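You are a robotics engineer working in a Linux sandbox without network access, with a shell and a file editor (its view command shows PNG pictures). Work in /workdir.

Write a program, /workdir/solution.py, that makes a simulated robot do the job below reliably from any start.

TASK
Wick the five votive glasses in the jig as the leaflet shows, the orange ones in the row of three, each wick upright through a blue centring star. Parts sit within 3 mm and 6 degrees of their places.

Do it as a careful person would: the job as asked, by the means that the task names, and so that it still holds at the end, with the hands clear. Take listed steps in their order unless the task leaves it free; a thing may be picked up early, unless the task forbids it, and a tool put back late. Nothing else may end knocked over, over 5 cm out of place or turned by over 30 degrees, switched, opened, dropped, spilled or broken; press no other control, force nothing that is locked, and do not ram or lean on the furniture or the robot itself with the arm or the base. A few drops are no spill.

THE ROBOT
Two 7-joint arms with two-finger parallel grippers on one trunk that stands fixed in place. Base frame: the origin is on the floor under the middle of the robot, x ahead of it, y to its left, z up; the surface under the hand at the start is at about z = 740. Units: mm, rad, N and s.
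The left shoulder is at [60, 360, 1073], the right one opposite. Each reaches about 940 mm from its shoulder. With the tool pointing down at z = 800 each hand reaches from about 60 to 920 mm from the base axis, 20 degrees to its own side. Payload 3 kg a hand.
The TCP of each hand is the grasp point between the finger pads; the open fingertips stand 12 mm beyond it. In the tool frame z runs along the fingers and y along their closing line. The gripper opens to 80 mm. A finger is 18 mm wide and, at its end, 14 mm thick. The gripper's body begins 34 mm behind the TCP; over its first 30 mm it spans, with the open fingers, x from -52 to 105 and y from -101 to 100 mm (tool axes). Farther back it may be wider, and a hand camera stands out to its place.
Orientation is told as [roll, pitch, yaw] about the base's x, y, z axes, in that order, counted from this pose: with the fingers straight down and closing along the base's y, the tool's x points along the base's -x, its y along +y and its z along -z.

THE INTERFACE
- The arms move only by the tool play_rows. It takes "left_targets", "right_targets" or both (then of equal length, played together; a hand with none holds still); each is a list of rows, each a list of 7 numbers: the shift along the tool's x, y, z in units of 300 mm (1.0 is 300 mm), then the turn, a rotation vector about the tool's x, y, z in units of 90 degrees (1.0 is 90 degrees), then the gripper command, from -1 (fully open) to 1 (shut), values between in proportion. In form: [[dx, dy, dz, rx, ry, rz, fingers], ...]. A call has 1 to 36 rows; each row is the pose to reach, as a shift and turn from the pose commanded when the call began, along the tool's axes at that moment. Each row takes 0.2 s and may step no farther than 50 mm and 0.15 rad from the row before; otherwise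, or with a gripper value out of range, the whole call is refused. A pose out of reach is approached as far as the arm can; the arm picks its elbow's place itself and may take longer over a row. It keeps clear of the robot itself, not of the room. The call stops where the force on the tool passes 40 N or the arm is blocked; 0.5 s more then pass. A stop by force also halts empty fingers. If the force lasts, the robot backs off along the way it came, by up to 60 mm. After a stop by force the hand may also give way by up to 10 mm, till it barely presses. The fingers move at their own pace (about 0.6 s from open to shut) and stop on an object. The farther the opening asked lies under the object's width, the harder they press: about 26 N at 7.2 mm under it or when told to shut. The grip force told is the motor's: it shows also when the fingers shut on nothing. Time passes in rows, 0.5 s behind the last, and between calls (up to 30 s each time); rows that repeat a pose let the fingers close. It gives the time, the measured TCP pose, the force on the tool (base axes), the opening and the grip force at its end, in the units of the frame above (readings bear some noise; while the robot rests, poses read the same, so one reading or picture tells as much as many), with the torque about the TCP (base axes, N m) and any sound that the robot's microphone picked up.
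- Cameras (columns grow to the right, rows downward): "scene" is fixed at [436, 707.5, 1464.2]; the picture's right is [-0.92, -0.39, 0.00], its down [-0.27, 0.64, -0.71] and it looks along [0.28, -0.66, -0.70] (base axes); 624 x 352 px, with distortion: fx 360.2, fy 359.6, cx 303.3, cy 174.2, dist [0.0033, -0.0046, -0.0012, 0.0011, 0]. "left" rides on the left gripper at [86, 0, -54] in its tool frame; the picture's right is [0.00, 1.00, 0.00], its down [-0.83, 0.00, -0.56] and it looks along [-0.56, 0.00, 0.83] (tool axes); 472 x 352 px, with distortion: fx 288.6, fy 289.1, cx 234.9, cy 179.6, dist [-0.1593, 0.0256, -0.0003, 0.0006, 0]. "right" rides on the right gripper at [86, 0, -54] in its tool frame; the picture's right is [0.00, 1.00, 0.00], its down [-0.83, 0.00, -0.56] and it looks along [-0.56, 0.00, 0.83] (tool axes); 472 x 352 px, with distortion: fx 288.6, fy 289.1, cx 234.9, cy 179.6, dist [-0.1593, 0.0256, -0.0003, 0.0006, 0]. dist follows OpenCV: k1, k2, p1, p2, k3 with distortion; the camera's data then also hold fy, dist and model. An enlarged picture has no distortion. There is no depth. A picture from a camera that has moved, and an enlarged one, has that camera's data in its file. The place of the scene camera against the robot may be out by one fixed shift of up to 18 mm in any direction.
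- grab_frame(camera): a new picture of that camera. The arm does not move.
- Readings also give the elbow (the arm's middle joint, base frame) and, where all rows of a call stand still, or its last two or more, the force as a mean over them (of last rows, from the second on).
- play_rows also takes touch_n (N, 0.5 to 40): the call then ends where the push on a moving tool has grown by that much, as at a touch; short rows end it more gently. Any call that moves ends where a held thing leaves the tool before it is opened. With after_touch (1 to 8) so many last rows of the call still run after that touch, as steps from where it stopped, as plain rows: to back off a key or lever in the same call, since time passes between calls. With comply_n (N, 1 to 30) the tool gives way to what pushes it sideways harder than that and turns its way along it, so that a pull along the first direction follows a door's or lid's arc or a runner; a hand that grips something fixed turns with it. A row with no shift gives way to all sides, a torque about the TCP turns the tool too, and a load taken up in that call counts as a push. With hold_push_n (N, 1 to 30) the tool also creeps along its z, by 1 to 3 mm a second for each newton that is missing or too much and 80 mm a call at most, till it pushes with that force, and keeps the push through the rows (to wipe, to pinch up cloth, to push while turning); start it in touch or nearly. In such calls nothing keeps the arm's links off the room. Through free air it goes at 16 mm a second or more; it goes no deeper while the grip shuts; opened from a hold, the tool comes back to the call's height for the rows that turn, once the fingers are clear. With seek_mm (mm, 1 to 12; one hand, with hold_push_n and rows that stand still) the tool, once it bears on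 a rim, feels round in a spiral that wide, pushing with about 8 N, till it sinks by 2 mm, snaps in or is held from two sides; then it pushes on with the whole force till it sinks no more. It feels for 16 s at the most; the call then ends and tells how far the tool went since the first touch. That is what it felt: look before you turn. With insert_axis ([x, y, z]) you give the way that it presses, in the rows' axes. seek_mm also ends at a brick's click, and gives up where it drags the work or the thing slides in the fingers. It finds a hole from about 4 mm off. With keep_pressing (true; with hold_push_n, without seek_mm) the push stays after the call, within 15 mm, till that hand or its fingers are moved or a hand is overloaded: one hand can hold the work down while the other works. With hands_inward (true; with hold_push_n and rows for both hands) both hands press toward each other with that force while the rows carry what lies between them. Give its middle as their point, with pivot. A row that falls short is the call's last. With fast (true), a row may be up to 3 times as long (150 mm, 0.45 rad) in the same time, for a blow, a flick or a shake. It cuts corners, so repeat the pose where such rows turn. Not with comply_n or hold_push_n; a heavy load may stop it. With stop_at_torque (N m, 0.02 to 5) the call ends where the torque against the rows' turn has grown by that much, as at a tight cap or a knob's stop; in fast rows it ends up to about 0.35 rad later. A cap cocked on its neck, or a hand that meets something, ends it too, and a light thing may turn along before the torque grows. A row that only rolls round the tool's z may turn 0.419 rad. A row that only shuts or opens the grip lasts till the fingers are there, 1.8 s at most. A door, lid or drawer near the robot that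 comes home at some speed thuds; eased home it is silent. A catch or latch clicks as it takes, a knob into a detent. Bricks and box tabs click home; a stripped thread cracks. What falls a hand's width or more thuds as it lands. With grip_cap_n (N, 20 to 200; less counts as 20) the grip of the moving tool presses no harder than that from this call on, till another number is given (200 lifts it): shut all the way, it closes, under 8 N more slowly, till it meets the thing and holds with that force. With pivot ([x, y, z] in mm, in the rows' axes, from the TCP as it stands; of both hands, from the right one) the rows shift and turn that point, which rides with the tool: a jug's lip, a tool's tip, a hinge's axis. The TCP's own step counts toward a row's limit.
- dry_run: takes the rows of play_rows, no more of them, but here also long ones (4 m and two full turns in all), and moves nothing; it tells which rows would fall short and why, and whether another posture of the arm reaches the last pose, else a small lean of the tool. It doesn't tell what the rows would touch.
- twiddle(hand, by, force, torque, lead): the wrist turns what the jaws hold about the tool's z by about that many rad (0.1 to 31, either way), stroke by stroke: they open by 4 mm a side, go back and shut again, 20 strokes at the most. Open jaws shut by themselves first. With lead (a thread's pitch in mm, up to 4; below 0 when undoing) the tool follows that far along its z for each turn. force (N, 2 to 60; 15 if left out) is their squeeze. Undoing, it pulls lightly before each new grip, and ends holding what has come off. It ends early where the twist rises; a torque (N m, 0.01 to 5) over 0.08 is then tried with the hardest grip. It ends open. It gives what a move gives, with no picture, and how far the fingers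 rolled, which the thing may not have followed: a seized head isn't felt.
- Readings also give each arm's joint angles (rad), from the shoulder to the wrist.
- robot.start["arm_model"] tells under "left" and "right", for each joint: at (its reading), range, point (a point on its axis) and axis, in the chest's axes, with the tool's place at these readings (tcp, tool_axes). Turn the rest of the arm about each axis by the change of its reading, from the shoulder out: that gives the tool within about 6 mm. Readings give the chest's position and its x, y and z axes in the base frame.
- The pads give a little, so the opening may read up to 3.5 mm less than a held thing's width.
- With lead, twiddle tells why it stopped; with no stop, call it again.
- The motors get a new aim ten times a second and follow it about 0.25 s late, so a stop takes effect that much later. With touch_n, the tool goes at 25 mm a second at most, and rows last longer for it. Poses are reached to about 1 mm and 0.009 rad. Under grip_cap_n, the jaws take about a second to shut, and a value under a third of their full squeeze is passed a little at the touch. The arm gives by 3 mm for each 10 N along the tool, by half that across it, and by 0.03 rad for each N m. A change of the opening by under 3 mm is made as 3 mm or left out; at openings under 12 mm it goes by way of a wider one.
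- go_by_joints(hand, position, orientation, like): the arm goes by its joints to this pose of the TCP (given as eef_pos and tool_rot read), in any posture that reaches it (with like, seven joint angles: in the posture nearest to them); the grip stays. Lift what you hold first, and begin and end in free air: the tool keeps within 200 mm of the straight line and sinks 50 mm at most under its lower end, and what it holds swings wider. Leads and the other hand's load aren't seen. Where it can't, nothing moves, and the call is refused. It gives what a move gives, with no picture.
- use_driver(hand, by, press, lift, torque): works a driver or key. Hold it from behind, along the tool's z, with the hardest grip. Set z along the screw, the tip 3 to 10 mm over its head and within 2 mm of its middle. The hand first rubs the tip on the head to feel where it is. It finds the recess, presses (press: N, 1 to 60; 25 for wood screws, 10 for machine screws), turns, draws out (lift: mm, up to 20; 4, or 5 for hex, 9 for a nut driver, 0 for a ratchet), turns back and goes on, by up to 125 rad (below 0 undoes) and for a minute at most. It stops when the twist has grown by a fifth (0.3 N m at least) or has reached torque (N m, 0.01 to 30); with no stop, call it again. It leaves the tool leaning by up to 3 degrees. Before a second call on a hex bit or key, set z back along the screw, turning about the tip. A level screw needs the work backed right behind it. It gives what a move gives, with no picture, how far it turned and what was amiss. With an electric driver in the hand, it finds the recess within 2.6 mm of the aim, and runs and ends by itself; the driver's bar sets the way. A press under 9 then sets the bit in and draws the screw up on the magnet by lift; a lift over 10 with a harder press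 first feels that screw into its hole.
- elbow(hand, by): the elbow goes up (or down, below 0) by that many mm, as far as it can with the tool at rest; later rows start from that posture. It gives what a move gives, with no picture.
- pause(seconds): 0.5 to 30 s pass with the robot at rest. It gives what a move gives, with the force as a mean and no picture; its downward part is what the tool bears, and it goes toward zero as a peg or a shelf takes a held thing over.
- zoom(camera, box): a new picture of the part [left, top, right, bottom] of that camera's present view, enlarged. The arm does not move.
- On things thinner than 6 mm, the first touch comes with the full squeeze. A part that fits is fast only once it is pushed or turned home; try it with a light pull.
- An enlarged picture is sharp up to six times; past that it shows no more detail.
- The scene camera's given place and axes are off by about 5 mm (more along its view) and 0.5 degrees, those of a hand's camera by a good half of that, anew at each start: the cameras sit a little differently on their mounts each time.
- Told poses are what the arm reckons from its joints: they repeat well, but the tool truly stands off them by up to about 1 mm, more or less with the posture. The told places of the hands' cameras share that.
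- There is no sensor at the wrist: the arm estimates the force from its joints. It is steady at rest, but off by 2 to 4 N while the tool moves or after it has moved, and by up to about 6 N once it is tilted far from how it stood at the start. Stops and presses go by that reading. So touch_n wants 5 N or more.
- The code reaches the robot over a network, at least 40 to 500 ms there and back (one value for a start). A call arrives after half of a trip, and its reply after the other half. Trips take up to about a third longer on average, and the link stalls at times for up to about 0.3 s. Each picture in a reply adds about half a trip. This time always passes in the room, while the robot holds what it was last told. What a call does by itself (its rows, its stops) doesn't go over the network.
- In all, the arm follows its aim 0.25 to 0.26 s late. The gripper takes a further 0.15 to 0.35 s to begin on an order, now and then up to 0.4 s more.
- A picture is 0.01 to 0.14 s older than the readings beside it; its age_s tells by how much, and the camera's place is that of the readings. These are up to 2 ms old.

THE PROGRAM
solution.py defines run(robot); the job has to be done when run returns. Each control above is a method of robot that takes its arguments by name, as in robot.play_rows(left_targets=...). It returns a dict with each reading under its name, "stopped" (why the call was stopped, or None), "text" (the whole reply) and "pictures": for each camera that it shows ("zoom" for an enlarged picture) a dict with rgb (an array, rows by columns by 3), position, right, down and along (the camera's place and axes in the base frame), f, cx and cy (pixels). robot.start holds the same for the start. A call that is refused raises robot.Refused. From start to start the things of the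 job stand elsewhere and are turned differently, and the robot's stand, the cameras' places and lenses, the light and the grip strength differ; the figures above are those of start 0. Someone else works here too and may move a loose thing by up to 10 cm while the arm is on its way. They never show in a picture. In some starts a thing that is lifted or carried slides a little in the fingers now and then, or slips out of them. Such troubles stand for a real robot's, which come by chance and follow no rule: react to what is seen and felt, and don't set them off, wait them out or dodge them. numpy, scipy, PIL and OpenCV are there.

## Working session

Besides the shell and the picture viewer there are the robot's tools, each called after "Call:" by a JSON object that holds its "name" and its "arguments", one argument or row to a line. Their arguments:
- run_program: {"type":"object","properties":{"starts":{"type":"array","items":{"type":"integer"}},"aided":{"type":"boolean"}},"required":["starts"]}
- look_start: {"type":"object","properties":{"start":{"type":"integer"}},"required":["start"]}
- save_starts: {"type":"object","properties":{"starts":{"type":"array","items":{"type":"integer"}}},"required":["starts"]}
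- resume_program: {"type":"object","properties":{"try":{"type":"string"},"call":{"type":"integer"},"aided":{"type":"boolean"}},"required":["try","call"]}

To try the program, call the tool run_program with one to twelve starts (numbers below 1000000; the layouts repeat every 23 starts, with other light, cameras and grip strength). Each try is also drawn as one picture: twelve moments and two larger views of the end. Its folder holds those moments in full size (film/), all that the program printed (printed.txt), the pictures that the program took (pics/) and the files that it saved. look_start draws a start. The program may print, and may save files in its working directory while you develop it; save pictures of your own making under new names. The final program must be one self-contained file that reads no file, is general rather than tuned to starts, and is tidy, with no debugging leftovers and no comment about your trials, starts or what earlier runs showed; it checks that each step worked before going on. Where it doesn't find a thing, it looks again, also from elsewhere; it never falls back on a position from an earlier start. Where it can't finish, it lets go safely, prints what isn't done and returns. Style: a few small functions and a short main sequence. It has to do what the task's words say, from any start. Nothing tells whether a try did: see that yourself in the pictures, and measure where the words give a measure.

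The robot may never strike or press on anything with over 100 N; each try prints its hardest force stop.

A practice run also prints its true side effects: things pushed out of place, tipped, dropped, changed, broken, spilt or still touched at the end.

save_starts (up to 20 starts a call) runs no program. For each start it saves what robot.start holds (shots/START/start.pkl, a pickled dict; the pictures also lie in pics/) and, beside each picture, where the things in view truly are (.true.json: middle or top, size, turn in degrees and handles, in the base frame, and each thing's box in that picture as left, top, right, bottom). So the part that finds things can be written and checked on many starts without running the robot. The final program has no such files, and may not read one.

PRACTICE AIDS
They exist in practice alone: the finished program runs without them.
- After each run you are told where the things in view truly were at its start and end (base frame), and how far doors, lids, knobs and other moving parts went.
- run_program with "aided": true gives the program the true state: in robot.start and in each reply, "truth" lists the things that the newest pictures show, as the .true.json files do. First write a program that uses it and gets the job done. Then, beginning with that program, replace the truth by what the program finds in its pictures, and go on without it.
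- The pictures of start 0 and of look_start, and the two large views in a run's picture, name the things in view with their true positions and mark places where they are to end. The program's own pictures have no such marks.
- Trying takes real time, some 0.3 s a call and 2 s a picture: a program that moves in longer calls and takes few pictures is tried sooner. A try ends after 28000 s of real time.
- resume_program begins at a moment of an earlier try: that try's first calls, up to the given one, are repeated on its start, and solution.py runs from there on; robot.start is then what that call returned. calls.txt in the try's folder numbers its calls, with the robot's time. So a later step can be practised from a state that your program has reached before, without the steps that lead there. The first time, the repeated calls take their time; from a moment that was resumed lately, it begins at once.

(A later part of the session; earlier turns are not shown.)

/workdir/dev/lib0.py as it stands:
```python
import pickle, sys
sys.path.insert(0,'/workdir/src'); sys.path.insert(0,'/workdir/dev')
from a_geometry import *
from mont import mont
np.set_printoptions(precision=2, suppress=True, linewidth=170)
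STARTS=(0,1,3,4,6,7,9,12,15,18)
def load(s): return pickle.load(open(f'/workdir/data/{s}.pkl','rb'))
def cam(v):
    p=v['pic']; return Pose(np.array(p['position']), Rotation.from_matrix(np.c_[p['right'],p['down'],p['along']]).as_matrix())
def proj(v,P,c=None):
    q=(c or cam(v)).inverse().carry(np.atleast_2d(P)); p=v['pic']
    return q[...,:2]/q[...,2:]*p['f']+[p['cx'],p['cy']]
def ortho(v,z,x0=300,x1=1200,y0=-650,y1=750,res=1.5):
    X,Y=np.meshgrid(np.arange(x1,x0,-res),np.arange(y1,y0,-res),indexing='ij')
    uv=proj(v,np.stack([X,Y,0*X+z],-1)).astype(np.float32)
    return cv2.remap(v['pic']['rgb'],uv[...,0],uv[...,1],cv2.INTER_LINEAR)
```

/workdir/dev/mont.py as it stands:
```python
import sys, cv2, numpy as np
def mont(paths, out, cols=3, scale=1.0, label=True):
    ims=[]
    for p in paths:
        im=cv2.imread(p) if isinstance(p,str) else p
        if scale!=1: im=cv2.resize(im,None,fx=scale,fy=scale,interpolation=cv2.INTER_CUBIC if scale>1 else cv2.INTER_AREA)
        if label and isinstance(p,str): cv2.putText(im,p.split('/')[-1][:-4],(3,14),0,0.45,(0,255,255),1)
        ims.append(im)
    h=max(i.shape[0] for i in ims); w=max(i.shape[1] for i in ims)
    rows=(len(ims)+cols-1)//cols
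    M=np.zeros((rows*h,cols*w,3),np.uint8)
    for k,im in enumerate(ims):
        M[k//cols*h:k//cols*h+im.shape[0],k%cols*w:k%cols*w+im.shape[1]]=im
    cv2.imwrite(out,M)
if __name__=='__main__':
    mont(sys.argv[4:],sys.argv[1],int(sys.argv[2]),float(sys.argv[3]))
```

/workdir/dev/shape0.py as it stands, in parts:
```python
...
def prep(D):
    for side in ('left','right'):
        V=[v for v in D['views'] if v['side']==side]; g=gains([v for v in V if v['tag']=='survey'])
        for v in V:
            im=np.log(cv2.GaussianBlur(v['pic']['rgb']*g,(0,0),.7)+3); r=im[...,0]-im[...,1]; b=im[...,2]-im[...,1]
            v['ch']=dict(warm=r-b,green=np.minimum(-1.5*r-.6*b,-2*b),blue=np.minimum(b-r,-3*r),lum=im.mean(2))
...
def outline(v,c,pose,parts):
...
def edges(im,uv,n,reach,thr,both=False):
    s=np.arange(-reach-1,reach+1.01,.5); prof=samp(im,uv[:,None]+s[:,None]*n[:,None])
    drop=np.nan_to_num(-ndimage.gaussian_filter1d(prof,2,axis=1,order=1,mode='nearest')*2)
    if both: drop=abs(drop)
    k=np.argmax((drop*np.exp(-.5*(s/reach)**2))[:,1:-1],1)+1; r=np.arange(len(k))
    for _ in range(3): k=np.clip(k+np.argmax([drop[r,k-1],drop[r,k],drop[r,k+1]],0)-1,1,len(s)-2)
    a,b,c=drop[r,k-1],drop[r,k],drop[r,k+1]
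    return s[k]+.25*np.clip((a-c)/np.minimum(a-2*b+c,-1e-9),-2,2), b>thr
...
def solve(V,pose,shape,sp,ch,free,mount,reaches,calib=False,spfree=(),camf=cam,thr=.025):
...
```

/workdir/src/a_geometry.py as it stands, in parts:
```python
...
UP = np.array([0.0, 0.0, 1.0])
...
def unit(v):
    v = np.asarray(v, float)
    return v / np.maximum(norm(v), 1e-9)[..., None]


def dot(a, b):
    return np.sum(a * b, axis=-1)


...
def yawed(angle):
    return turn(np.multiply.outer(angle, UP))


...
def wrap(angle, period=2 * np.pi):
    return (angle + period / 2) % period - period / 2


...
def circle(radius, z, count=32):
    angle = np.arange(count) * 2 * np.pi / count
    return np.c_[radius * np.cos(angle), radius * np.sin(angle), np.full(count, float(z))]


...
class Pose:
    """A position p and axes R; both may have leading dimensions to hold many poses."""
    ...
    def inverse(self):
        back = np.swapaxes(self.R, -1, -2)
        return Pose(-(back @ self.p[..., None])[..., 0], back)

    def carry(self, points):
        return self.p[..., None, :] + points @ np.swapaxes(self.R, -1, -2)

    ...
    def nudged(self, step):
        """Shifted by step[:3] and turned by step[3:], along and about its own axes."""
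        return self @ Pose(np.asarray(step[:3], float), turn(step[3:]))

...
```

```bash
cd /workdir; ls start0/pics shots/0 shots/0/pics; cat shots/0/pics/*scene.true.json | head -80; python3 - <<'E'
import sys; sys.path.insert(0,'dev')
from lib0 import *
D=load(0)
ims=[cv2.cvtColor(v['pic']['rgb'],cv2.COLOR_RGB2BGR) for v in D['views'] if v['tag'] in('survey','jig','pocket')]
print([(v['side'],v['tag']) for v in D['views']])
mont(ims,'pics/m.png',4,.8)
E
```

```text
shots/0:
pics
start.pkl

shots/0/pics:
000_left.json
000_left.png
000_left.true.json
000_right.json
000_right.png
000_right.true.json
000_scene.json
000_scene.png
000_scene.true.json

start0/pics:
000_left.json
000_left.png
000_right.json
000_right.png
000_scene.json
000_scene.png
{"time_s": 0.0, "things": [{"name": "wicking jig", "centre": [704.0, 87.0, 755.0], "size": [280.0, 160.0, 30.0], "yaw": -178.0, "tilt": 0, "foot_top_z": [740.0, 770.0], "box": [239, 153, 356, 226]}, {"name": "votive glass", "centre": [852.0, 193.0, 777.0], "size": [50.0, 50.0, 60.0], "yaw": 133.0, "tilt": 54, "foot_top_z": [732.0, 821.0], "box": [216, 178, 242, 206]}, {"name": "votive wick", "centre": [858.0, -133.0, 792.0], "size": [20.0, 20.0, 82.0], "yaw": 90.0, "tilt": 0, "foot_top_z": [751.0, 833.0], "box": [279, 108, 284, 130]}, {"name": "wick centring star", "centre": [759.0, -95.0, 758.0], "size": [54.0, 47.0, 21.0], "yaw": 26.0, "tilt": 20, "foot_top_z": [739.0, 776.0], "box": [296, 135, 314, 150]}, {"name": "votive glass", "centre": [852.0, 423.0, 784.0], "size": [50.0, 50.0, 60.0], "yaw": -162.0, "tilt": 0, "foot_top_z": [754.0, 814.0], "box": [157, 245, 188, 280]}, {"name": "votive wick", "centre": [858.0, -179.0, 792.0], "size": [20.0, 20.0, 82.0], "yaw": 90.0, "tilt": 0, "foot_top_z": [751.0, 833.0], "box": [284, 100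, 290, 123]}, {"name": "wick centring star", "centre": [773.0, -225.0, 765.0], "size": [54.0, 47.0, 21.0], "yaw": -90.0, "tilt": 0, "foot_top_z": [754.0, 775.0], "box": [309, 112, 326, 124]}, {"name": "votive glass", "centre": [741.0, 241.0, 784.0], "size": [50.0, 50.0, 60.0], "yaw": 93.0, "tilt": 0, "foot_top_z": [754.0, 814.0], "box": [246, 201, 270, 232]}, {"name": "votive wick", "centre": [858.0, -225.0, 792.0], "size": [20.0, 20.0, 82.0], "yaw": 90.0, "tilt": 0, "foot_top_z": [751.0, 833.0], "box": [290, 92, 296, 114]}, {"name": "wick centring star", "centre": [704.0, -248.0, 764.0], "size": [54.0, 47.0, 21.0], "yaw": 105.0, "tilt": 0, "foot_top_z": [754.0, 775.0], "box": [331, 112, 346, 123]}, {"name": "votive glass", "centre": [729.0, 397.0, 784.0], "size": [50.0, 50.0, 60.0], "yaw": 180.0, "tilt": 0, "foot_top_z": [754.0, 814.0], "box": [214, 254, 242, 290]}, {"name": "votive wick", "centre": [858.0, -271.0, 792.0], "size": [20.0, 20.0, 82.0], "yaw": 90.0, "tilt": 0, "foot_top_z": [751.0, 833.0], "box": [296, 86, 302, 108]}, {"name": "wick centring star", "centre": [678.0, -142.0, 764.0], "size": [54.0, 47.0, 21.0], "yaw": 126.0, "tilt": 0, "foot_top_z": [754.0, 775.0], "box": [326, 133, 344, 146]}, {"name": "votive glass", "centre": [543.0, 387.0, 765.0], "size": [50.0, 50.0, 60.0], "yaw": 87.0, "tilt": 90, "foot_top_z": [736.0, 793.0], "box": [293, 288, 330, 324]}, {"name": "votive wick", "centre": [858.0, -317.0, 792.0], "size": [20.0, 20.0, 82.0], "yaw": 90.0, "tilt": 0, "foot_top_z": [751.0, 833.0], "box": [301, 79, 307, 100]}, {"name": "wick centring star", "centre": [590.0, -122.0, 750.0], "size": [54.0, 47.0, 21.0], "yaw": -1.0, "tilt": 0, "foot_top_z": [740.0, 761.0], "box": [353, 145, 371, 159]}]}[('left', 'survey'), ('left', 'survey'), ('left', 'survey'),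 ('left', 'survey'), ('left', 'survey'), ('left', 'jig'), ('left', 'jig'), ('left', 'jig'), ('left', 'jig'), ('left', 'pocket'), ('left', 'glass'), ('left', 'glass'), ('left', 'glass'), ('left', 'glass'), ('left', 'glass'), ('left', 'glass'), ('left', 'glass'), ('left', 'glass'), ('left', 'glass'), ('left', 'glass'), ('left', 'glass'), ('left', 'glass'), ('left', 'glass'), ('left', 'glass'), ('left', 'glass'), ('right', 'survey'), ('right', 'survey'), ('right', 'survey'), ('right', 'survey'), ('right', 'survey'), ('right', 'jig'), ('right', 'jig'), ('right', 'jig'), ('right', 'jig'), ('right', 'star'), ('right', 'star'), ('right', 'star'), ('right', 'star'), ('right', 'star'), ('right', 'star'), ('right', 'star'), ('right', 'star'), ('right', 'star'), ('right', 'star'), ('right', 'wick'), ('right', 'wick'), ('right', 'wick'), ('right', 'wick')]
```

View /workdir/start0/pics/000_scene.png

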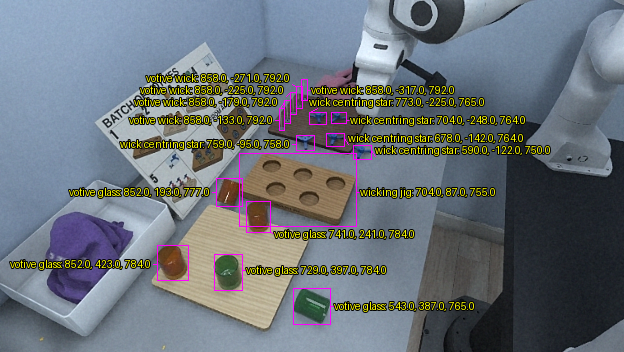

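View /workdir/pics/m.png

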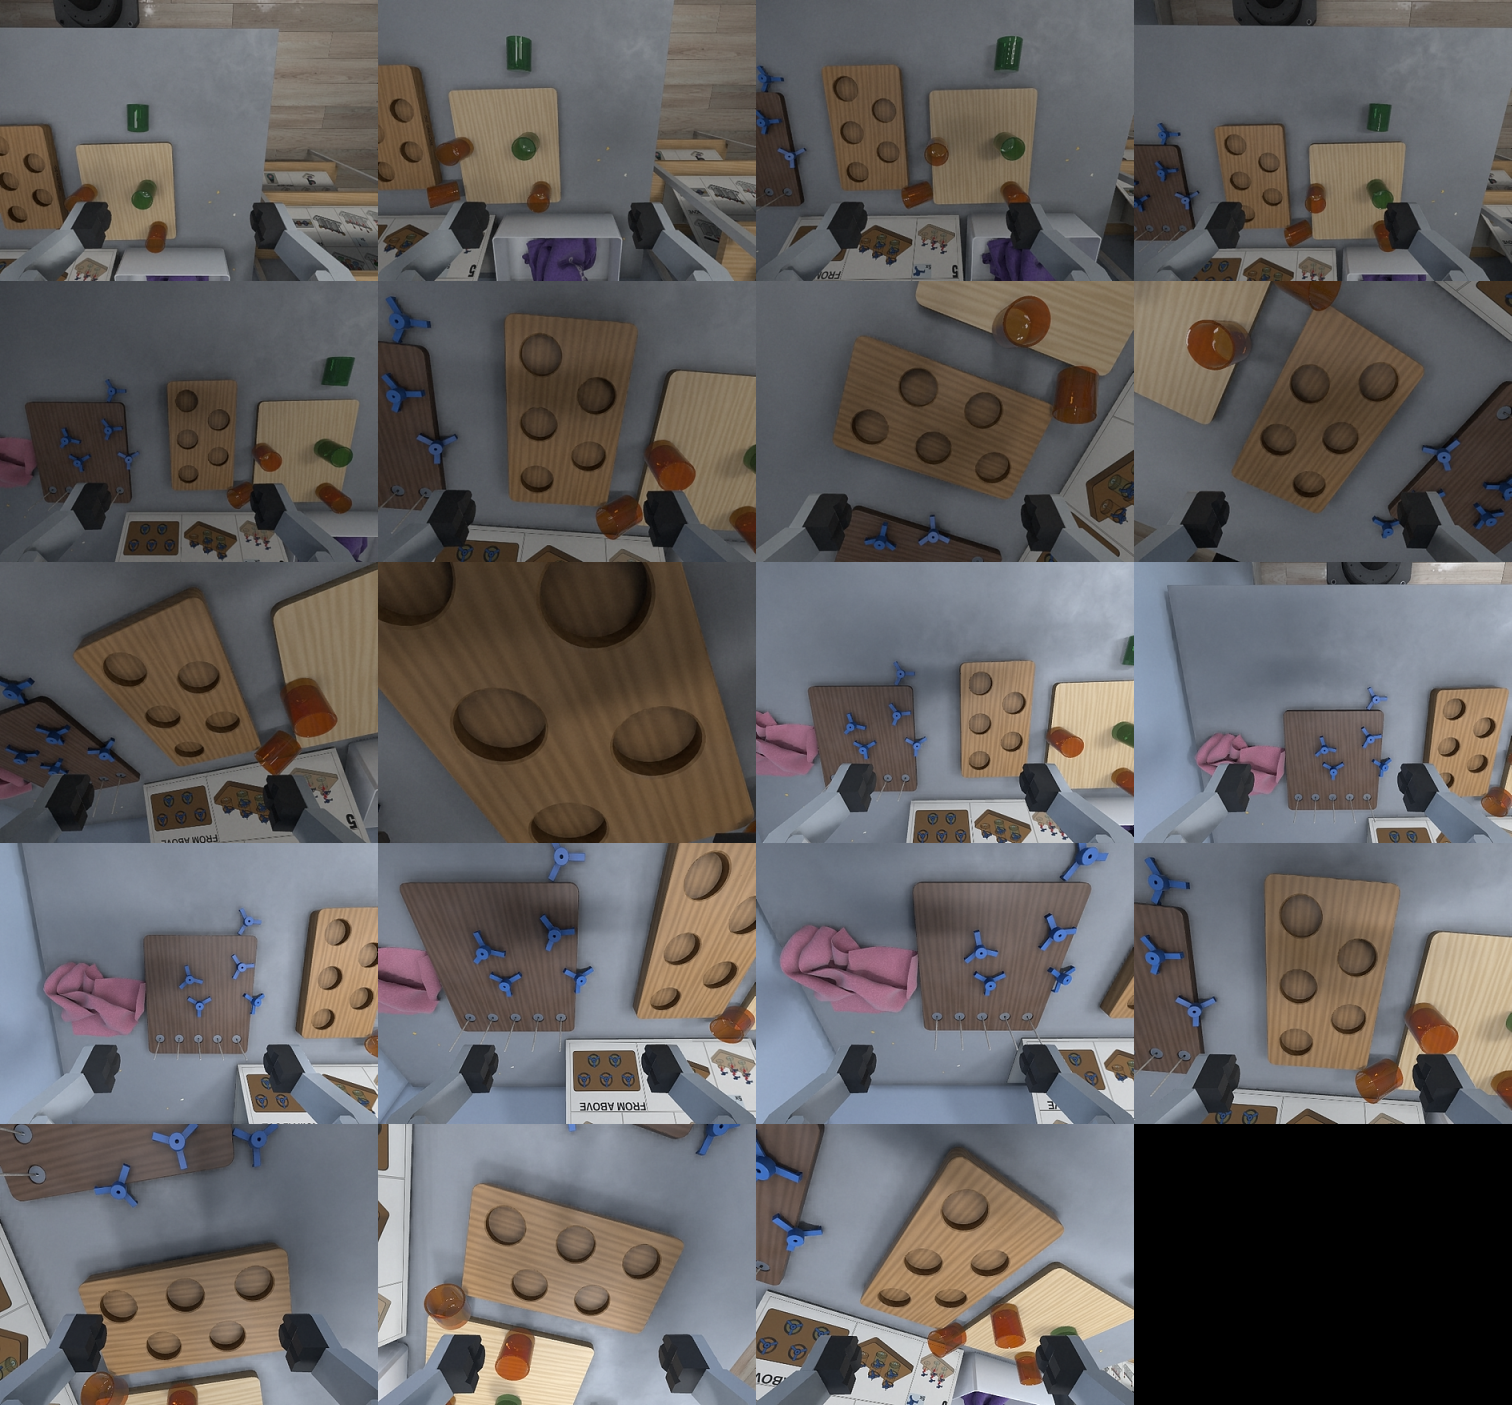

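```bash
cd /workdir; ls pics; cat > dev/cal1.py <<'E'
from shape0 import *
import time
out={}
for s in STARTS:
    D=load(s); prep(D)
    t=[t for t in D['truth'] if t['name']=='wicking jig'][0]
    for side in ('left','right'):
        V=[v for v in D['views'] if v['side']==side and v['tag'] in('jig','survey','pocket')]
        pose=Pose(np.array([*t['centre'][:2],740.]),yawed(np.radians(t['yaw'])))
        t0=time.time()
        def shape(L,W,r,H,B):
            c=circle(r,B,32); c[:,:2]+=np.sign(c[:,:2]+1e-9)*[L-r,W-r]
            return [np.r_[c,c+[0,0,H-B]]]
        camf=lambda v: Pose(v['p'],v['R'])@Pose(np.array([86.0, 0, -54]), Rotation.from_matrix(np.array([[0, -.8267, -.5627], [1, 0, 0], [0, -.5627, .8267]])).as_matrix())
        p,sp,m,res,fr=solve(V,pose,shape,[140,80,13.5,29,1],'warm',[0,1,5],np.zeros(6),[8,4,2,1.5],calib=True,spfree=[3,4],camf=camf)
        yaw=np.degrees(np.arctan2(p.R[1,0],p.R[0,0]))
        print(s,side,p.p-[*t['centre'][:2],740],round(wrap(yaw-t['yaw'],360),2),sp,m[:3],np.degrees(m[3:]),round(res,2),round(fr,2),round(time.time()-t0,1))
        out[s,side]=m,p
pickle.dump(out,open('/workdir/data/mounts1.pk','wb'))
E
python3 dev/cal1.py
```

```text
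m.png
m1.png
m2.png
m_005_start0.png
m_005_start13.png
m_005_start3.png
m_005_start6.png
sc0.png
sc1.png
0 left [-0.62  0.27  0.  ] -0.25 [140.    80.    13.5   27.08   3.17] [ 4.04 -3.58 -0.42] [ 0.02  0.25 -0.36] 0.23 0.82 0.6
0 right [ 0.23 -0.53  0.  ] -0.49 [140.    80.    13.5   28.61   3.11] [-1.62 -1.27  1.93] [0.09 0.02 0.11] 0.18 0.83 0.3
1 left [ 0.33 -0.44  0.  ] 0.12 [140.    80.    13.5   29.88   3.51] [-3.07 -0.06 -7.98] [-0.17 -0.15 -0.1 ] 0.21 0.86 0.4
1 right [ 0.49 -1.03  0.  ] -0.09 [140.    80.    13.5   28.87   4.04] [-0.53  2.31 -0.57] [-0.07  0.14  0.49] 0.24 0.85 0.3
3 left [0.92 0.71 0.  ] 0.08 [140.    80.    13.5   30.72   4.34] [-0.85  1.04  0.15] [0.38 0.16 0.03] 0.27 0.84 0.3
3 right [ 0.86 -0.68  0.  ] -0.32 [140.    80.    13.5   28.76   3.92] [-3.65  0.61 -2.11] [-0.18  0.57  0.37] 0.27 0.84 0.4
4 left [-0.01  0.51  0.  ] 0.08 [140.    80.    13.5   28.29   3.16] [-0.03 -2.05 -1.36] [-0.02 -0.04 -0.14] 0.32 0.76 0.3
4 right [-0.08  0.43  0.  ] 0.06 [140.    80.    13.5   29.     3.98] [-1.58  1.91  5.96] [-0.19  0.04 -0.  ] 0.27 0.8 0.3
6 left [-0.29  0.77  0.  ] 0.4 [140.    80.    13.5   27.18   3.72] [-2.49 -2.84  2.3 ] [-0.16 -0.01 -0.21] 0.26 0.83 0.3
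6 right [ 0.02 -0.04  0.  ] 0.22 [140.    80.    13.5   30.04   4.01] [ 3.   -0.82 -4.91] [ 0.13 -0.23  0.05] 0.24 0.77 0.3
7 left [-0.43  0.79  0.  ] 0.13 [140.    80.    13.5   27.14   2.64] [4.22 2.46 6.48] [ 0.09  0.06 -0.68] 0.26 0.75 0.4
7 right [-1.    1.08  0.  ] 0.02 [140.    80.    13.5   30.22   6.32] [-0.4   1.14 -0.46] [0.21 0.03 0.12] 0.22 0.71 0.4
9 left [0.13 0.34 0.  ] -0.01 [140.    80.    13.5   28.09   3.19] [ 0.2  -0.03  1.75] [-0.21 -0.16 -0.11] 0.23 0.8 0.4
9 right [-0.09  0.3   0.  ] 0.07 [140.    80.    13.5   29.22   3.83] [0.96 2.24 6.76] [ 0.   -0.06  0.17] 0.25 0.79 0.4
12 left [-1.04 -0.05  0.  ] -0.09 [140.    80.    13.5   28.98   3.72] [2.02 0.96 7.69] [-0.25  0.49  0.17] 0.28 0.81 0.4
12 right [-0.4  -0.61  0.  ] 0.01 [140.    80.    13.5   29.31   4.45] [-2.98  2.77  2.11] [-0.14 -0.27  0.15] 0.25 0.78 0.4
15 left [-0.62 -0.34  0.  ] -0.01 [140.    80.    13.5   25.74   1.63] [0.84 1.19 5.09] [-0.57  0.   -0.09] 0.38 0.73 0.4
15 right [ 0.18 -0.02  0.  ] 0.06 [140.    80.    13.5   30.72   6.34] [ 0.59 -0.06 -1.06] [ 0.26  0.14 -0.1 ] 0.33 0.76 0.3
18 left [-0.48  0.1   0.  ] -0.23 [140.    80.    13.5   28.74   4.34] [-0.    0.04 -3.16] [-0.07 -0.05 -0.25] 0.34 0.74 0.4
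18 right [-1.61  0.74  0.  ] -0.21 [140.    80.    13.5   27.64   3.9 ] [ 0.8  -0.45  4.67] [ 0.39  0.42 -0.02] 0.38 0.66 0.3
```

```bash
cd /workdir; cat > dev/cal2.py <<'E'
from shape0 import *
M=pickle.load(open('/workdir/data/mounts1.pk','rb'))
LENS=Pose(np.array([86.0, 0, -54]), Rotation.from_matrix(np.array([[0, -.8267, -.5627], [1, 0, 0], [0, -.5627, .8267]])).as_matrix())
ims=[];acc=[]
for s in STARTS:
    D=load(s)
    for v in D['views']:
        if v['tag'] in('jig','pocket'):
            m,p=M[s,v['side']]
            c=(Pose(v['p'],v['R'])@LENS).nudged(m)
            Y,X=np.meshgrid(np.arange(90,-90.1,-.25),np.arange(-150,150.1,.25),indexing='ij')
            uv=proj(v,p.carry(np.stack([X,Y,0*X+30],-1).reshape(-1,3)),c).astype(np.float32).reshape(*X.shape,2)
            im=cv2.remap(v['pic']['rgb'],uv[...,0],uv[...,1],cv2.INTER_CUBIC)
            if v['tag']=='pocket': ims.append(cv2.cvtColor(im,cv2.COLOR_RGB2BGR))
            else:
                g=np.log(im.astype(float).mean(2)+3); gm=np.hypot(ndimage.gaussian_filter(g,2,order=(0,1)),ndimage.gaussian_filter(g,2,order=(1,0)))
                acc.append(gm)
A=np.median(acc,0); np.save('/tmp/A.npy',A)
cv2.imwrite('pics/m.png',np.clip(A/A.max()*400,0,255).astype(np.uint8))
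mont([np.clip(i*1.4,0,255).astype(np.uint8) for i in ims[:4]],'pics/m1.png',2,.7)
for c in ((-93,36),(0,36),(93,36),(-47,-39),(47,-39)):
    def f(x):
        P=circle(x[2],0,90)[:,:2]+x[:2]
        return -ndimage.map_coordinates(A,[(90-P[:,1])*4,(P[:,0]+150)*4],order=1).mean()
    r=optimize.minimize(f,[*c,26],method='Nelder-Mead'); print(r.x,r.fun)
    print([round(-f([*r.x[:2],q])*1000,1) for q in np.arange(22,30,.5)])
print((A[300:420].mean(0)[:80]*1000).round(1)[::2]); print((A[:80,300:900].mean(1)*1000).round(1)[::2])
E
python3 dev/cal2.py
```

```text
[-93.22  34.93  25.06] -0.04597158737484513
[np.float64(13.9), np.float64(15.7), np.float64(18.4), np.float64(24.2), np.float64(32.2), np.float64(41.8), np.float64(45.9), np.float64(42.9), np.float64(37.3), np.float64(29.3), np.float64(22.2), np.float64(16.9), np.float64(12.8), np.float64(9.6), np.float64(7.6), np.float64(6.7)]
[ 0.   34.95 25.19] -0.044321053587147455
[np.float64(14.3), np.float64(15.6), np.float64(17.6), np.float64(22.0), np.float64(29.1), np.float64(37.6), np.float64(43.5), np.float64(42.9), np.float64(38.4), np.float64(31.9), np.float64(23.9), np.float64(17.2), np.float64(12.0), np.float64(8.7), np.float64(7.0), np.float64(6.6)]
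[92.88 35.18 25.21] -0.04282565681359125
[np.float64(13.5), np.float64(14.9), np.float64(17.9), np.float64(23.2), np.float64(29.7), np.float64(36.6), np.float64(41.9), np.float64(41.7), np.float64(37.5), np.float64(30.1), np.float64(23.0), np.float64(16.5), np.float64(11.6), np.float64(8.9), np.float64(7.2), np.float64(6.4)]
[-46.49 -40.41  24.98] -0.04588324203126545
[np.float64(14.8), np.float64(16.6), np.float64(19.4), np.float64(23.3), np.float64(29.9), np.float64(40.8), np.float64(45.9), np.float64(42.9), np.float64(37.9), np.float64(31.4), np.float64(24.3), np.float64(17.5), np.float64(11.9), np.float64(8.5), np.float64(6.9), np.float64(6.6)]
[ 46.24 -40.27  25.05] -0.045893435739965786
[np.float64(15.2), np.float64(16.5), np.float64(18.5), np.float64(22.4), np.float64(30.1), np.float64(40.0), np.float64(45.8), np.float64(43.6), np.float64(39.3), np.float64(33.4), np.float64(25.8), np.float64(17.4), np.float64(11.5), np.float64(8.4), np.float64(7.4), np.float64(7.1)]
[ 2.9  5.9  7.   6.9  6.7  6.6  6.1  5.8  5.7  5.5  5.3  5.3  5.6  5.6  5.5  5.4  5.7  6.1  7.3  9.3 12.5 19.1 21.1 16.8 10.6  7.6  7.2  6.9  6.6  6.4  6.3  6.2  6.1
  6.2  6.1  6.1  6.1  6.   5.9  5.9]
[1.8 2.9 3.3 3.4 3.4 3.5 3.6 3.7 3.8 3.8 3.8 3.8 3.7 3.7 3.8 3.9 4.3 4.9 5.7 6.9 8.1 9.4 9.4 7.9 7.6 7.9 8.1 7.7 7.  6.7 6.7 6.9 7.1 7.  6.6 6.1 5.8 5.5 5.3 5.2]
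```

View /workdir/pics/m.png

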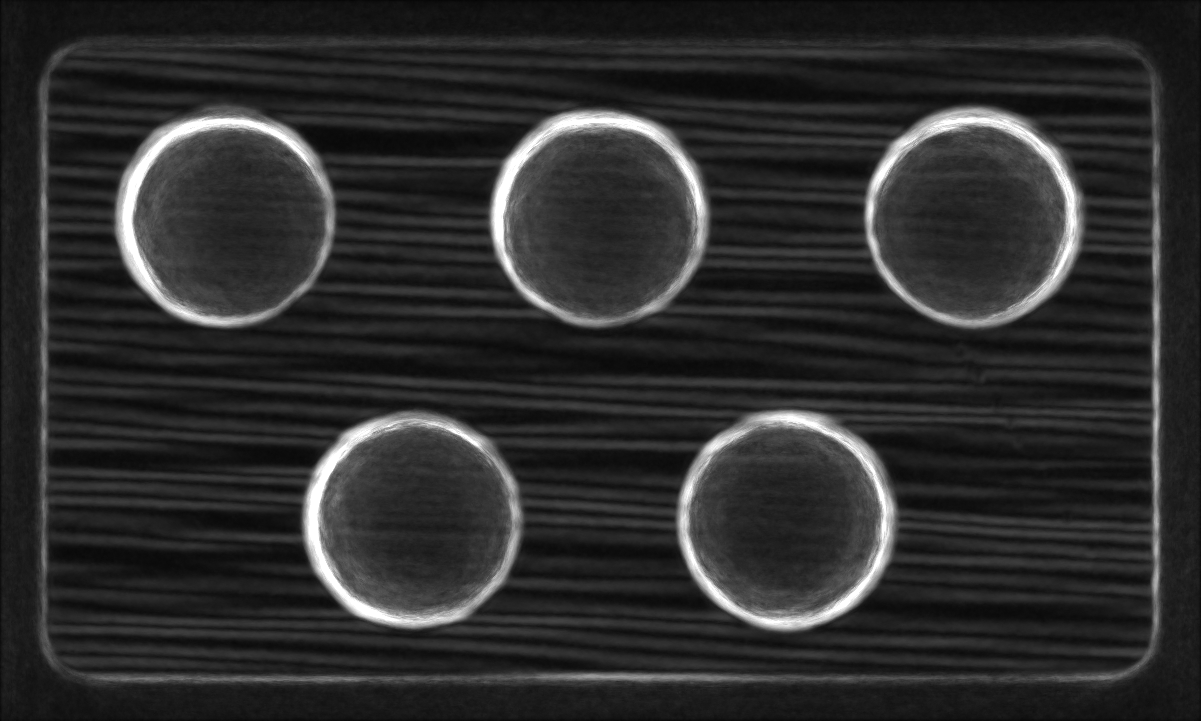

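View /workdir/pics/m1.png

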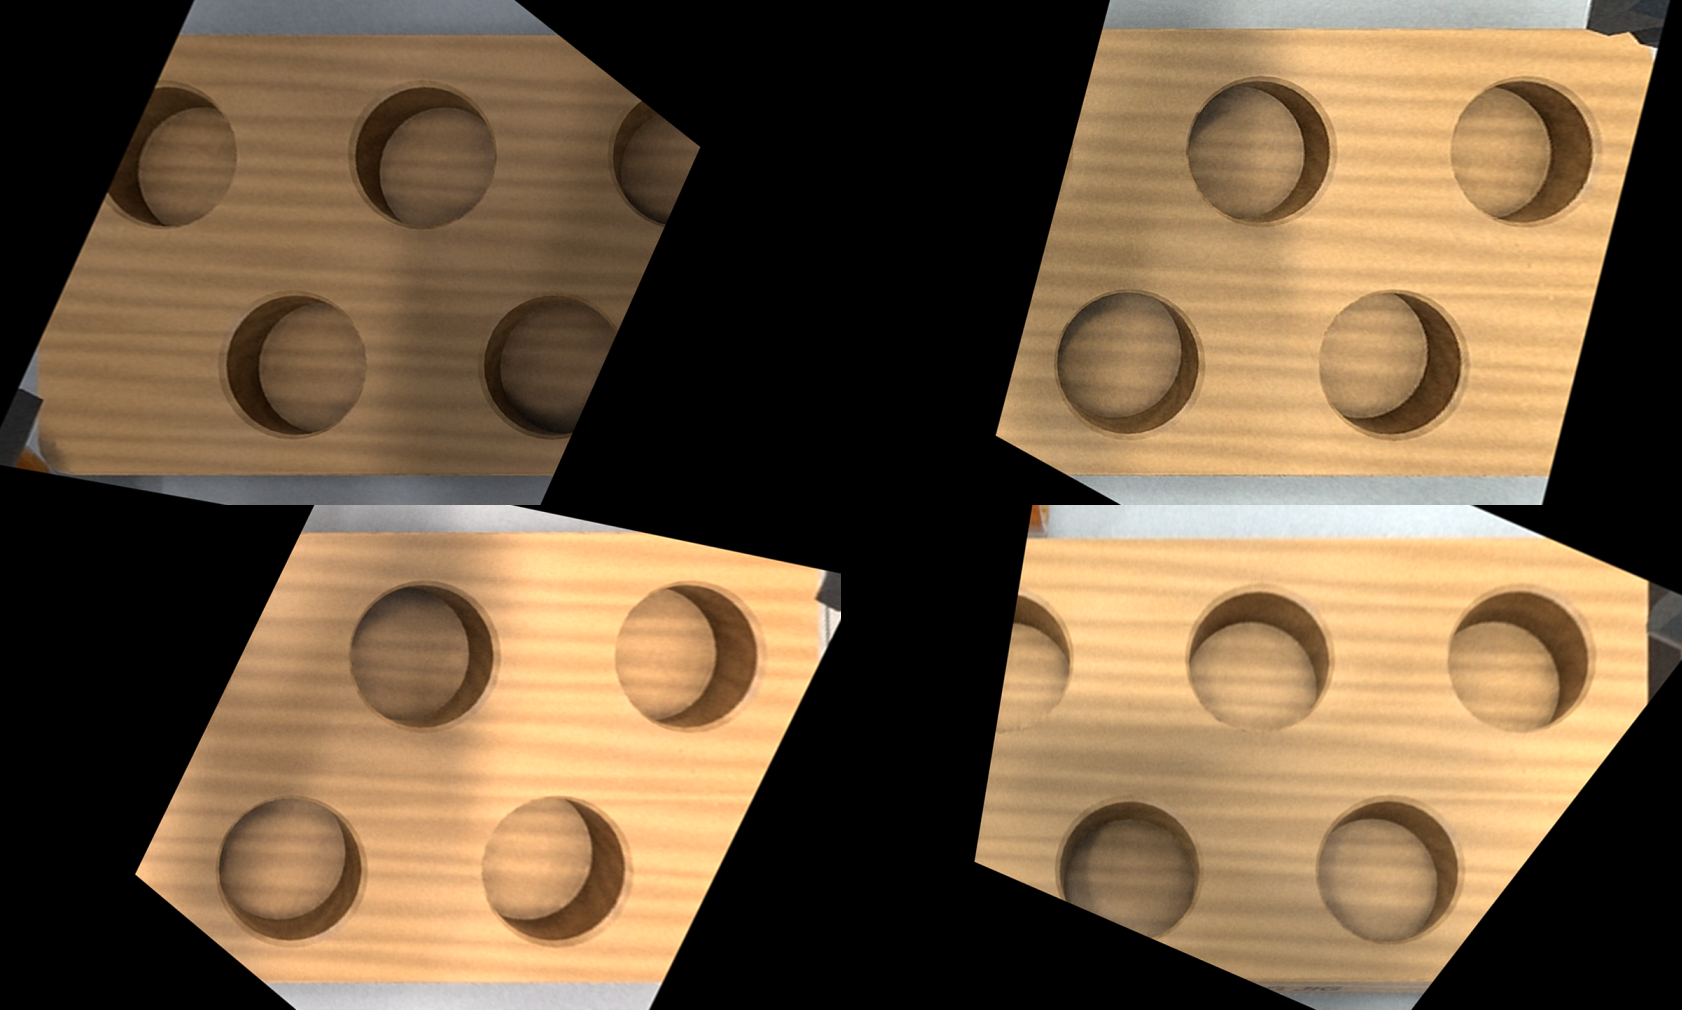

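```bash
cd /workdir; cat > dev/cal3.py <<'E'
from shape0 import *
M=pickle.load(open('/workdir/data/mounts1.pk','rb'))
LENS=Pose(np.array([86.0, 0, -54]), Rotation.from_matrix(np.array([[0, -.8267, -.5627], [1, 0, 0], [0, -.5627, .8267]])).as_matrix())
def shape(L,W,r,H,B):
    c=circle(r,B,32); c[:,:2]+=np.sign(c[:,:2]+1e-9)*[L-r,W-r]
    return [np.r_[c,c+[0,0,H-B]]]
names='a y3 b y2 r z1 z2 r2 H B L W'.split()
P0=np.array([93,35,46.5,-40.3,25,28.3,18,25,29,3.5,140,80])
def rings(P):
    a,y3,b,y2,r,z1,z2,r2=P[:8]
    C=np.array([[-a,y3,0],[0,y3,0],[a,y3,0],[-b,y2,0],[b,y2,0]])
    return (C[:,None]+circle(r,z1,36)).reshape(-1,3),(C[:,None]+circle(r2,z2,36)).reshape(-1,3)
rad=np.tile(circle(1,0,36),(5,1))
def one(s,side,free,P):
    D=DD[s]; m,pose=M[s,side]
    V=[v for v in D['views'] if v['side']==side and v['tag'] in('jig','pocket','survey')]
    for reach in (3,2,1.2,1.2):
        Ms=[]
        for v in V:
            c=(Pose(v['p'],v['R'])@LENS).nudged(m); sc=v['pic']['f']/c.inverse().carry(pose.p[None])[0,2]
            i,j,t,n,uv=outline(v,c,pose,shape(P[10],P[11],13.5,P[8],P[9]))
            d,ok=edges(v['ch']['warm'],uv,n,max(2,round(reach*sc)),.025)
            A=[(i[ok],j[ok],t[ok],n[ok],(uv+d[:,None]*n)[ok])]
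            eye=pose.inverse().carry(c.p[None])[0]
            for k,(Q,sg) in enumerate(zip(rings(P),(-1,1))):
                uv=proj(v,pose.carry(Q),c); n=unit((proj(v,pose.carry(Q+np.cross(UP,rad)),c)-uv)@[[0,-1],[1,0]]); n*=np.sign(dot(n,proj(v,pose.carry(Q+rad*sg),c)-uv))[:,None]
                wall=dot(Q-eye,rad)/eye[2]*12*sc
                d,ok=edges(v['ch']['lum'],uv,n,max(2,round(reach*sc)),.03); ok&=wall>4
                A.append((ok,n[ok],(uv+d[:,None]*n)[ok]))
            Ms.append((v,sc,A))
        def un(x):
            Q=P.copy(); Q[free]+=x[9:]
            return Pose(pose.p+[x[0],x[1],0],yawed(x[2]*.01)@pose.R),m+x[3:9]*[1,1,1,.01,.01,.01],Q
        def res(x):
            p,mm,Q=un(x); S=shape(Q[10],Q[11],13.5,Q[8],Q[9])[0]; R=rings(Q); out=[x*.02]
            for v,sc,A in Ms:
                c=(Pose(v['p'],v['R'])@LENS).nudged(mm); i,j,t,n,q=A[0]
                out.append(dot(proj(v,p.carry(S[i]*(1-t)+S[j]*t),c)-q,n)/sc)
                for k in (0,1):
                    ok,n,q=A[k+1]; out.append(dot(proj(v,p.carry(R[k][ok]),c)-q,n)/sc)
            return np.concatenate(out)
        r=optimize.least_squares(res,np.zeros(9+len(free)),loss='cauchy',f_scale=reach/4); pose,m,P=un(r.x)
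    return pose,m,P,np.median(abs(r.fun))
DD={}
for s in STARTS: DD[s]=load(s); prep(DD[s])
R=[]
for s in STARTS:
    t=[t for t in DD[s]['truth'] if t['name']=='wicking jig'][0]
    for side in ('left','right'):
        pose,m,P,res=one(s,side,list(range(10)),P0.copy()); R.append(P)
        print(s,side[0],(pose.p-[*t['centre'][:2],740])[:2],m[:3],P[:10],round(res,2))
print(names); print(np.median(R,0),np.std(R,0))
E
python3 dev/cal3.py
```

```text
0 l [-0.65  0.29] [ 4.09 -4.01 -0.1 ] [ 93.7   35.75  46.81 -40.02  25.61  25.85  14.39  25.35  26.78   3.32] 0.19
0 r [ 0.27 -0.56] [-1.79 -1.36  2.14] [ 93.87  36.11  46.96 -39.83  25.75  27.16  15.35  25.53  28.37   2.92] 0.17
1 l [ 0.34 -0.46] [-3.01  0.17 -7.73] [ 94.04  36.02  47.07 -40.04  25.45  28.59  16.68  25.31  29.63   3.52] 0.2
1 r [ 0.45 -1.08] [-0.54  2.43 -0.68] [ 93.82  36.07  47.   -39.84  25.83  27.32  16.07  25.68  28.87   4.1 ] 0.22
3 l [0.9  0.72] [-0.59  0.67  0.4 ] [ 94.01  36.59  47.04 -39.76  26.02  28.35  17.21  25.78  30.44   4.48] 0.26
3 r [ 0.85 -0.66] [-3.51  1.32 -2.19] [ 93.84  36.12  47.02 -39.93  25.65  26.86  16.14  25.56  28.66   3.88] 0.26
4 l [-0.06  0.5 ] [-0.08 -2.03 -1.44] [ 94.04  36.52  47.07 -39.5   25.33  26.58  15.53  24.94  28.33   3.13] 0.27
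4 r [-0.07  0.47] [-1.55  2.45  5.77] [ 93.92  36.09  47.01 -39.89  25.34  27.59  16.55  25.39  29.18   4.2 ] 0.23
6 l [-0.25  0.81] [-2.67 -3.53  2.87] [ 93.68  35.83  46.8  -39.89  25.36  25.62  14.32  25.27  26.54   3.16] 0.26
6 r [-0.03 -0.  ] [ 2.48 -0.37 -5.02] [ 93.84  36.1   46.96 -39.84  25.36  28.87  17.53  25.28  30.1    4.43] 0.21
7 l [-0.42  0.81] [4.32 2.59 5.95] [ 93.82  35.9   46.95 -39.71  25.31  26.43  15.38  24.94  27.5    2.59] 0.24
7 r [-0.93  0.92] [ 0.52  0.5  -0.61] [ 93.82  36.06  46.81 -39.75  25.16  29.01  18.53  24.83  30.28   6.63] 0.23
9 l [0.06 0.42] [-0.07  0.38  1.29] [ 93.95  36.1   46.93 -39.75  25.22  27.42  15.91  24.99  28.45   3.26] 0.21
9 r [-0.08  0.27] [1.29 3.08 6.35] [ 93.79  35.98  46.97 -39.98  24.94  28.76  17.59  24.83  29.51   4.1 ] 0.24
12 l [-1.1   0.01] [2.18 1.13 7.62] [ 94.09  36.42  47.09 -39.64  25.41  27.3   15.99  25.14  28.99   3.89] 0.24
12 r [-0.47 -0.58] [-3.39  3.2   1.9 ] [ 93.86  36.    46.94 -39.88  25.34  28.19  17.18  25.22  29.55   4.65] 0.22
15 l [-0.71 -0.14] [0.06 1.3  4.71] [ 93.72  36.23  46.82 -39.54  25.44  24.38  13.08  25.14  25.79   1.59] 0.31
15 r [ 0.17 -0.02] [ 0.84  0.49 -1.42] [ 93.85  35.86  46.9  -39.73  25.21  29.65  19.09  24.92  31.01   6.46] 0.29
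18 l [-0.54  0.03] [-0.1  -0.28 -3.31] [ 93.74  35.84  46.94 -39.74  25.36  27.66  16.67  24.93  28.84   4.23] 0.28
18 r [-0.61  0.26] [ 1.61 -0.04  2.98] [ 93.85  36.16  46.9  -39.56  24.72  28.99  18.02  24.54  29.91   5.18] 0.32
['a', 'y3', 'b', 'y2', 'r', 'z1', 'z2', 'r2', 'H', 'B', 'L', 'W']
[ 93.85  36.08  46.96 -39.8   25.36  27.51  16.34  25.18  28.93   3.99 140.    80.  ] [0.11 0.22 0.09 0.15 0.29 1.3  1.44 0.31 1.32 1.16 0.   0.  ]
```

```bash
cd /workdir; python3 - <<'E'
import sys; sys.path.insert(0,'dev')
from lib0 import *
ims=[]
for s in (0,3,7,12):
    D=load(s)
    W=[v for v in D['views'] if v['tag']=='wick'][:2]; S=[v for v in D['views'] if v['tag']=='star'][:2]
    ims+=[cv2.cvtColor(v['pic']['rgb'],cv2.COLOR_RGB2BGR) for v in W+S]
mont(ims,'pics/m.png',4,.9)
ims=[]
for s in (0,4):
    D=load(s)
    ims+=[cv2.cvtColor(v['pic']['rgb'],cv2.COLOR_RGB2BGR) for v in D['views'] if v['tag']=='glass']
mont(ims,'pics/m1.png',6,.6)
E
ls runs/002_start0/pics runs/003_start0/pics runs/004_start0/pics | head -70
```

```text
runs/002_start0/pics:
000_left.json
000_left.png
000_right.json
000_right.png
000_scene.json
000_scene.png
001_zoom.json
001_zoom.png
002_zoom.json
002_zoom.png
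003_zoom.json
003_zoom.png
004_zoom.json
004_zoom.png
005_zoom.json
005_zoom.png
006_zoom.json
006_zoom.png
007_zoom.json
007_zoom.png
008_zoom.json
008_zoom.png
009_zoom.json
009_zoom.png
010_zoom.json
010_zoom.png
011_zoom.json
011_zoom.png

runs/003_start0/pics:
000_left.json
000_left.png
000_right.json
000_right.png
000_scene.json
000_scene.png
012_zoom.json
012_zoom.png
017_zoom.json
017_zoom.png
019_zoom.json
019_zoom.png
022_zoom.json
022_zoom.png
026_zoom.json
026_zoom.png
027_zoom.json
027_zoom.png
028_zoom.json
028_zoom.png
033_left.json
033_left.png

runs/004_start0/pics:
000_left.json
000_left.png
000_right.json
000_right.png
000_scene.json
000_scene.png
005_left.json
005_left.png
006_zoom.json
006_zoom.png
008_zoom.json
008_zoom.png
009_right.json
009_right.png
010_zoom.json
```

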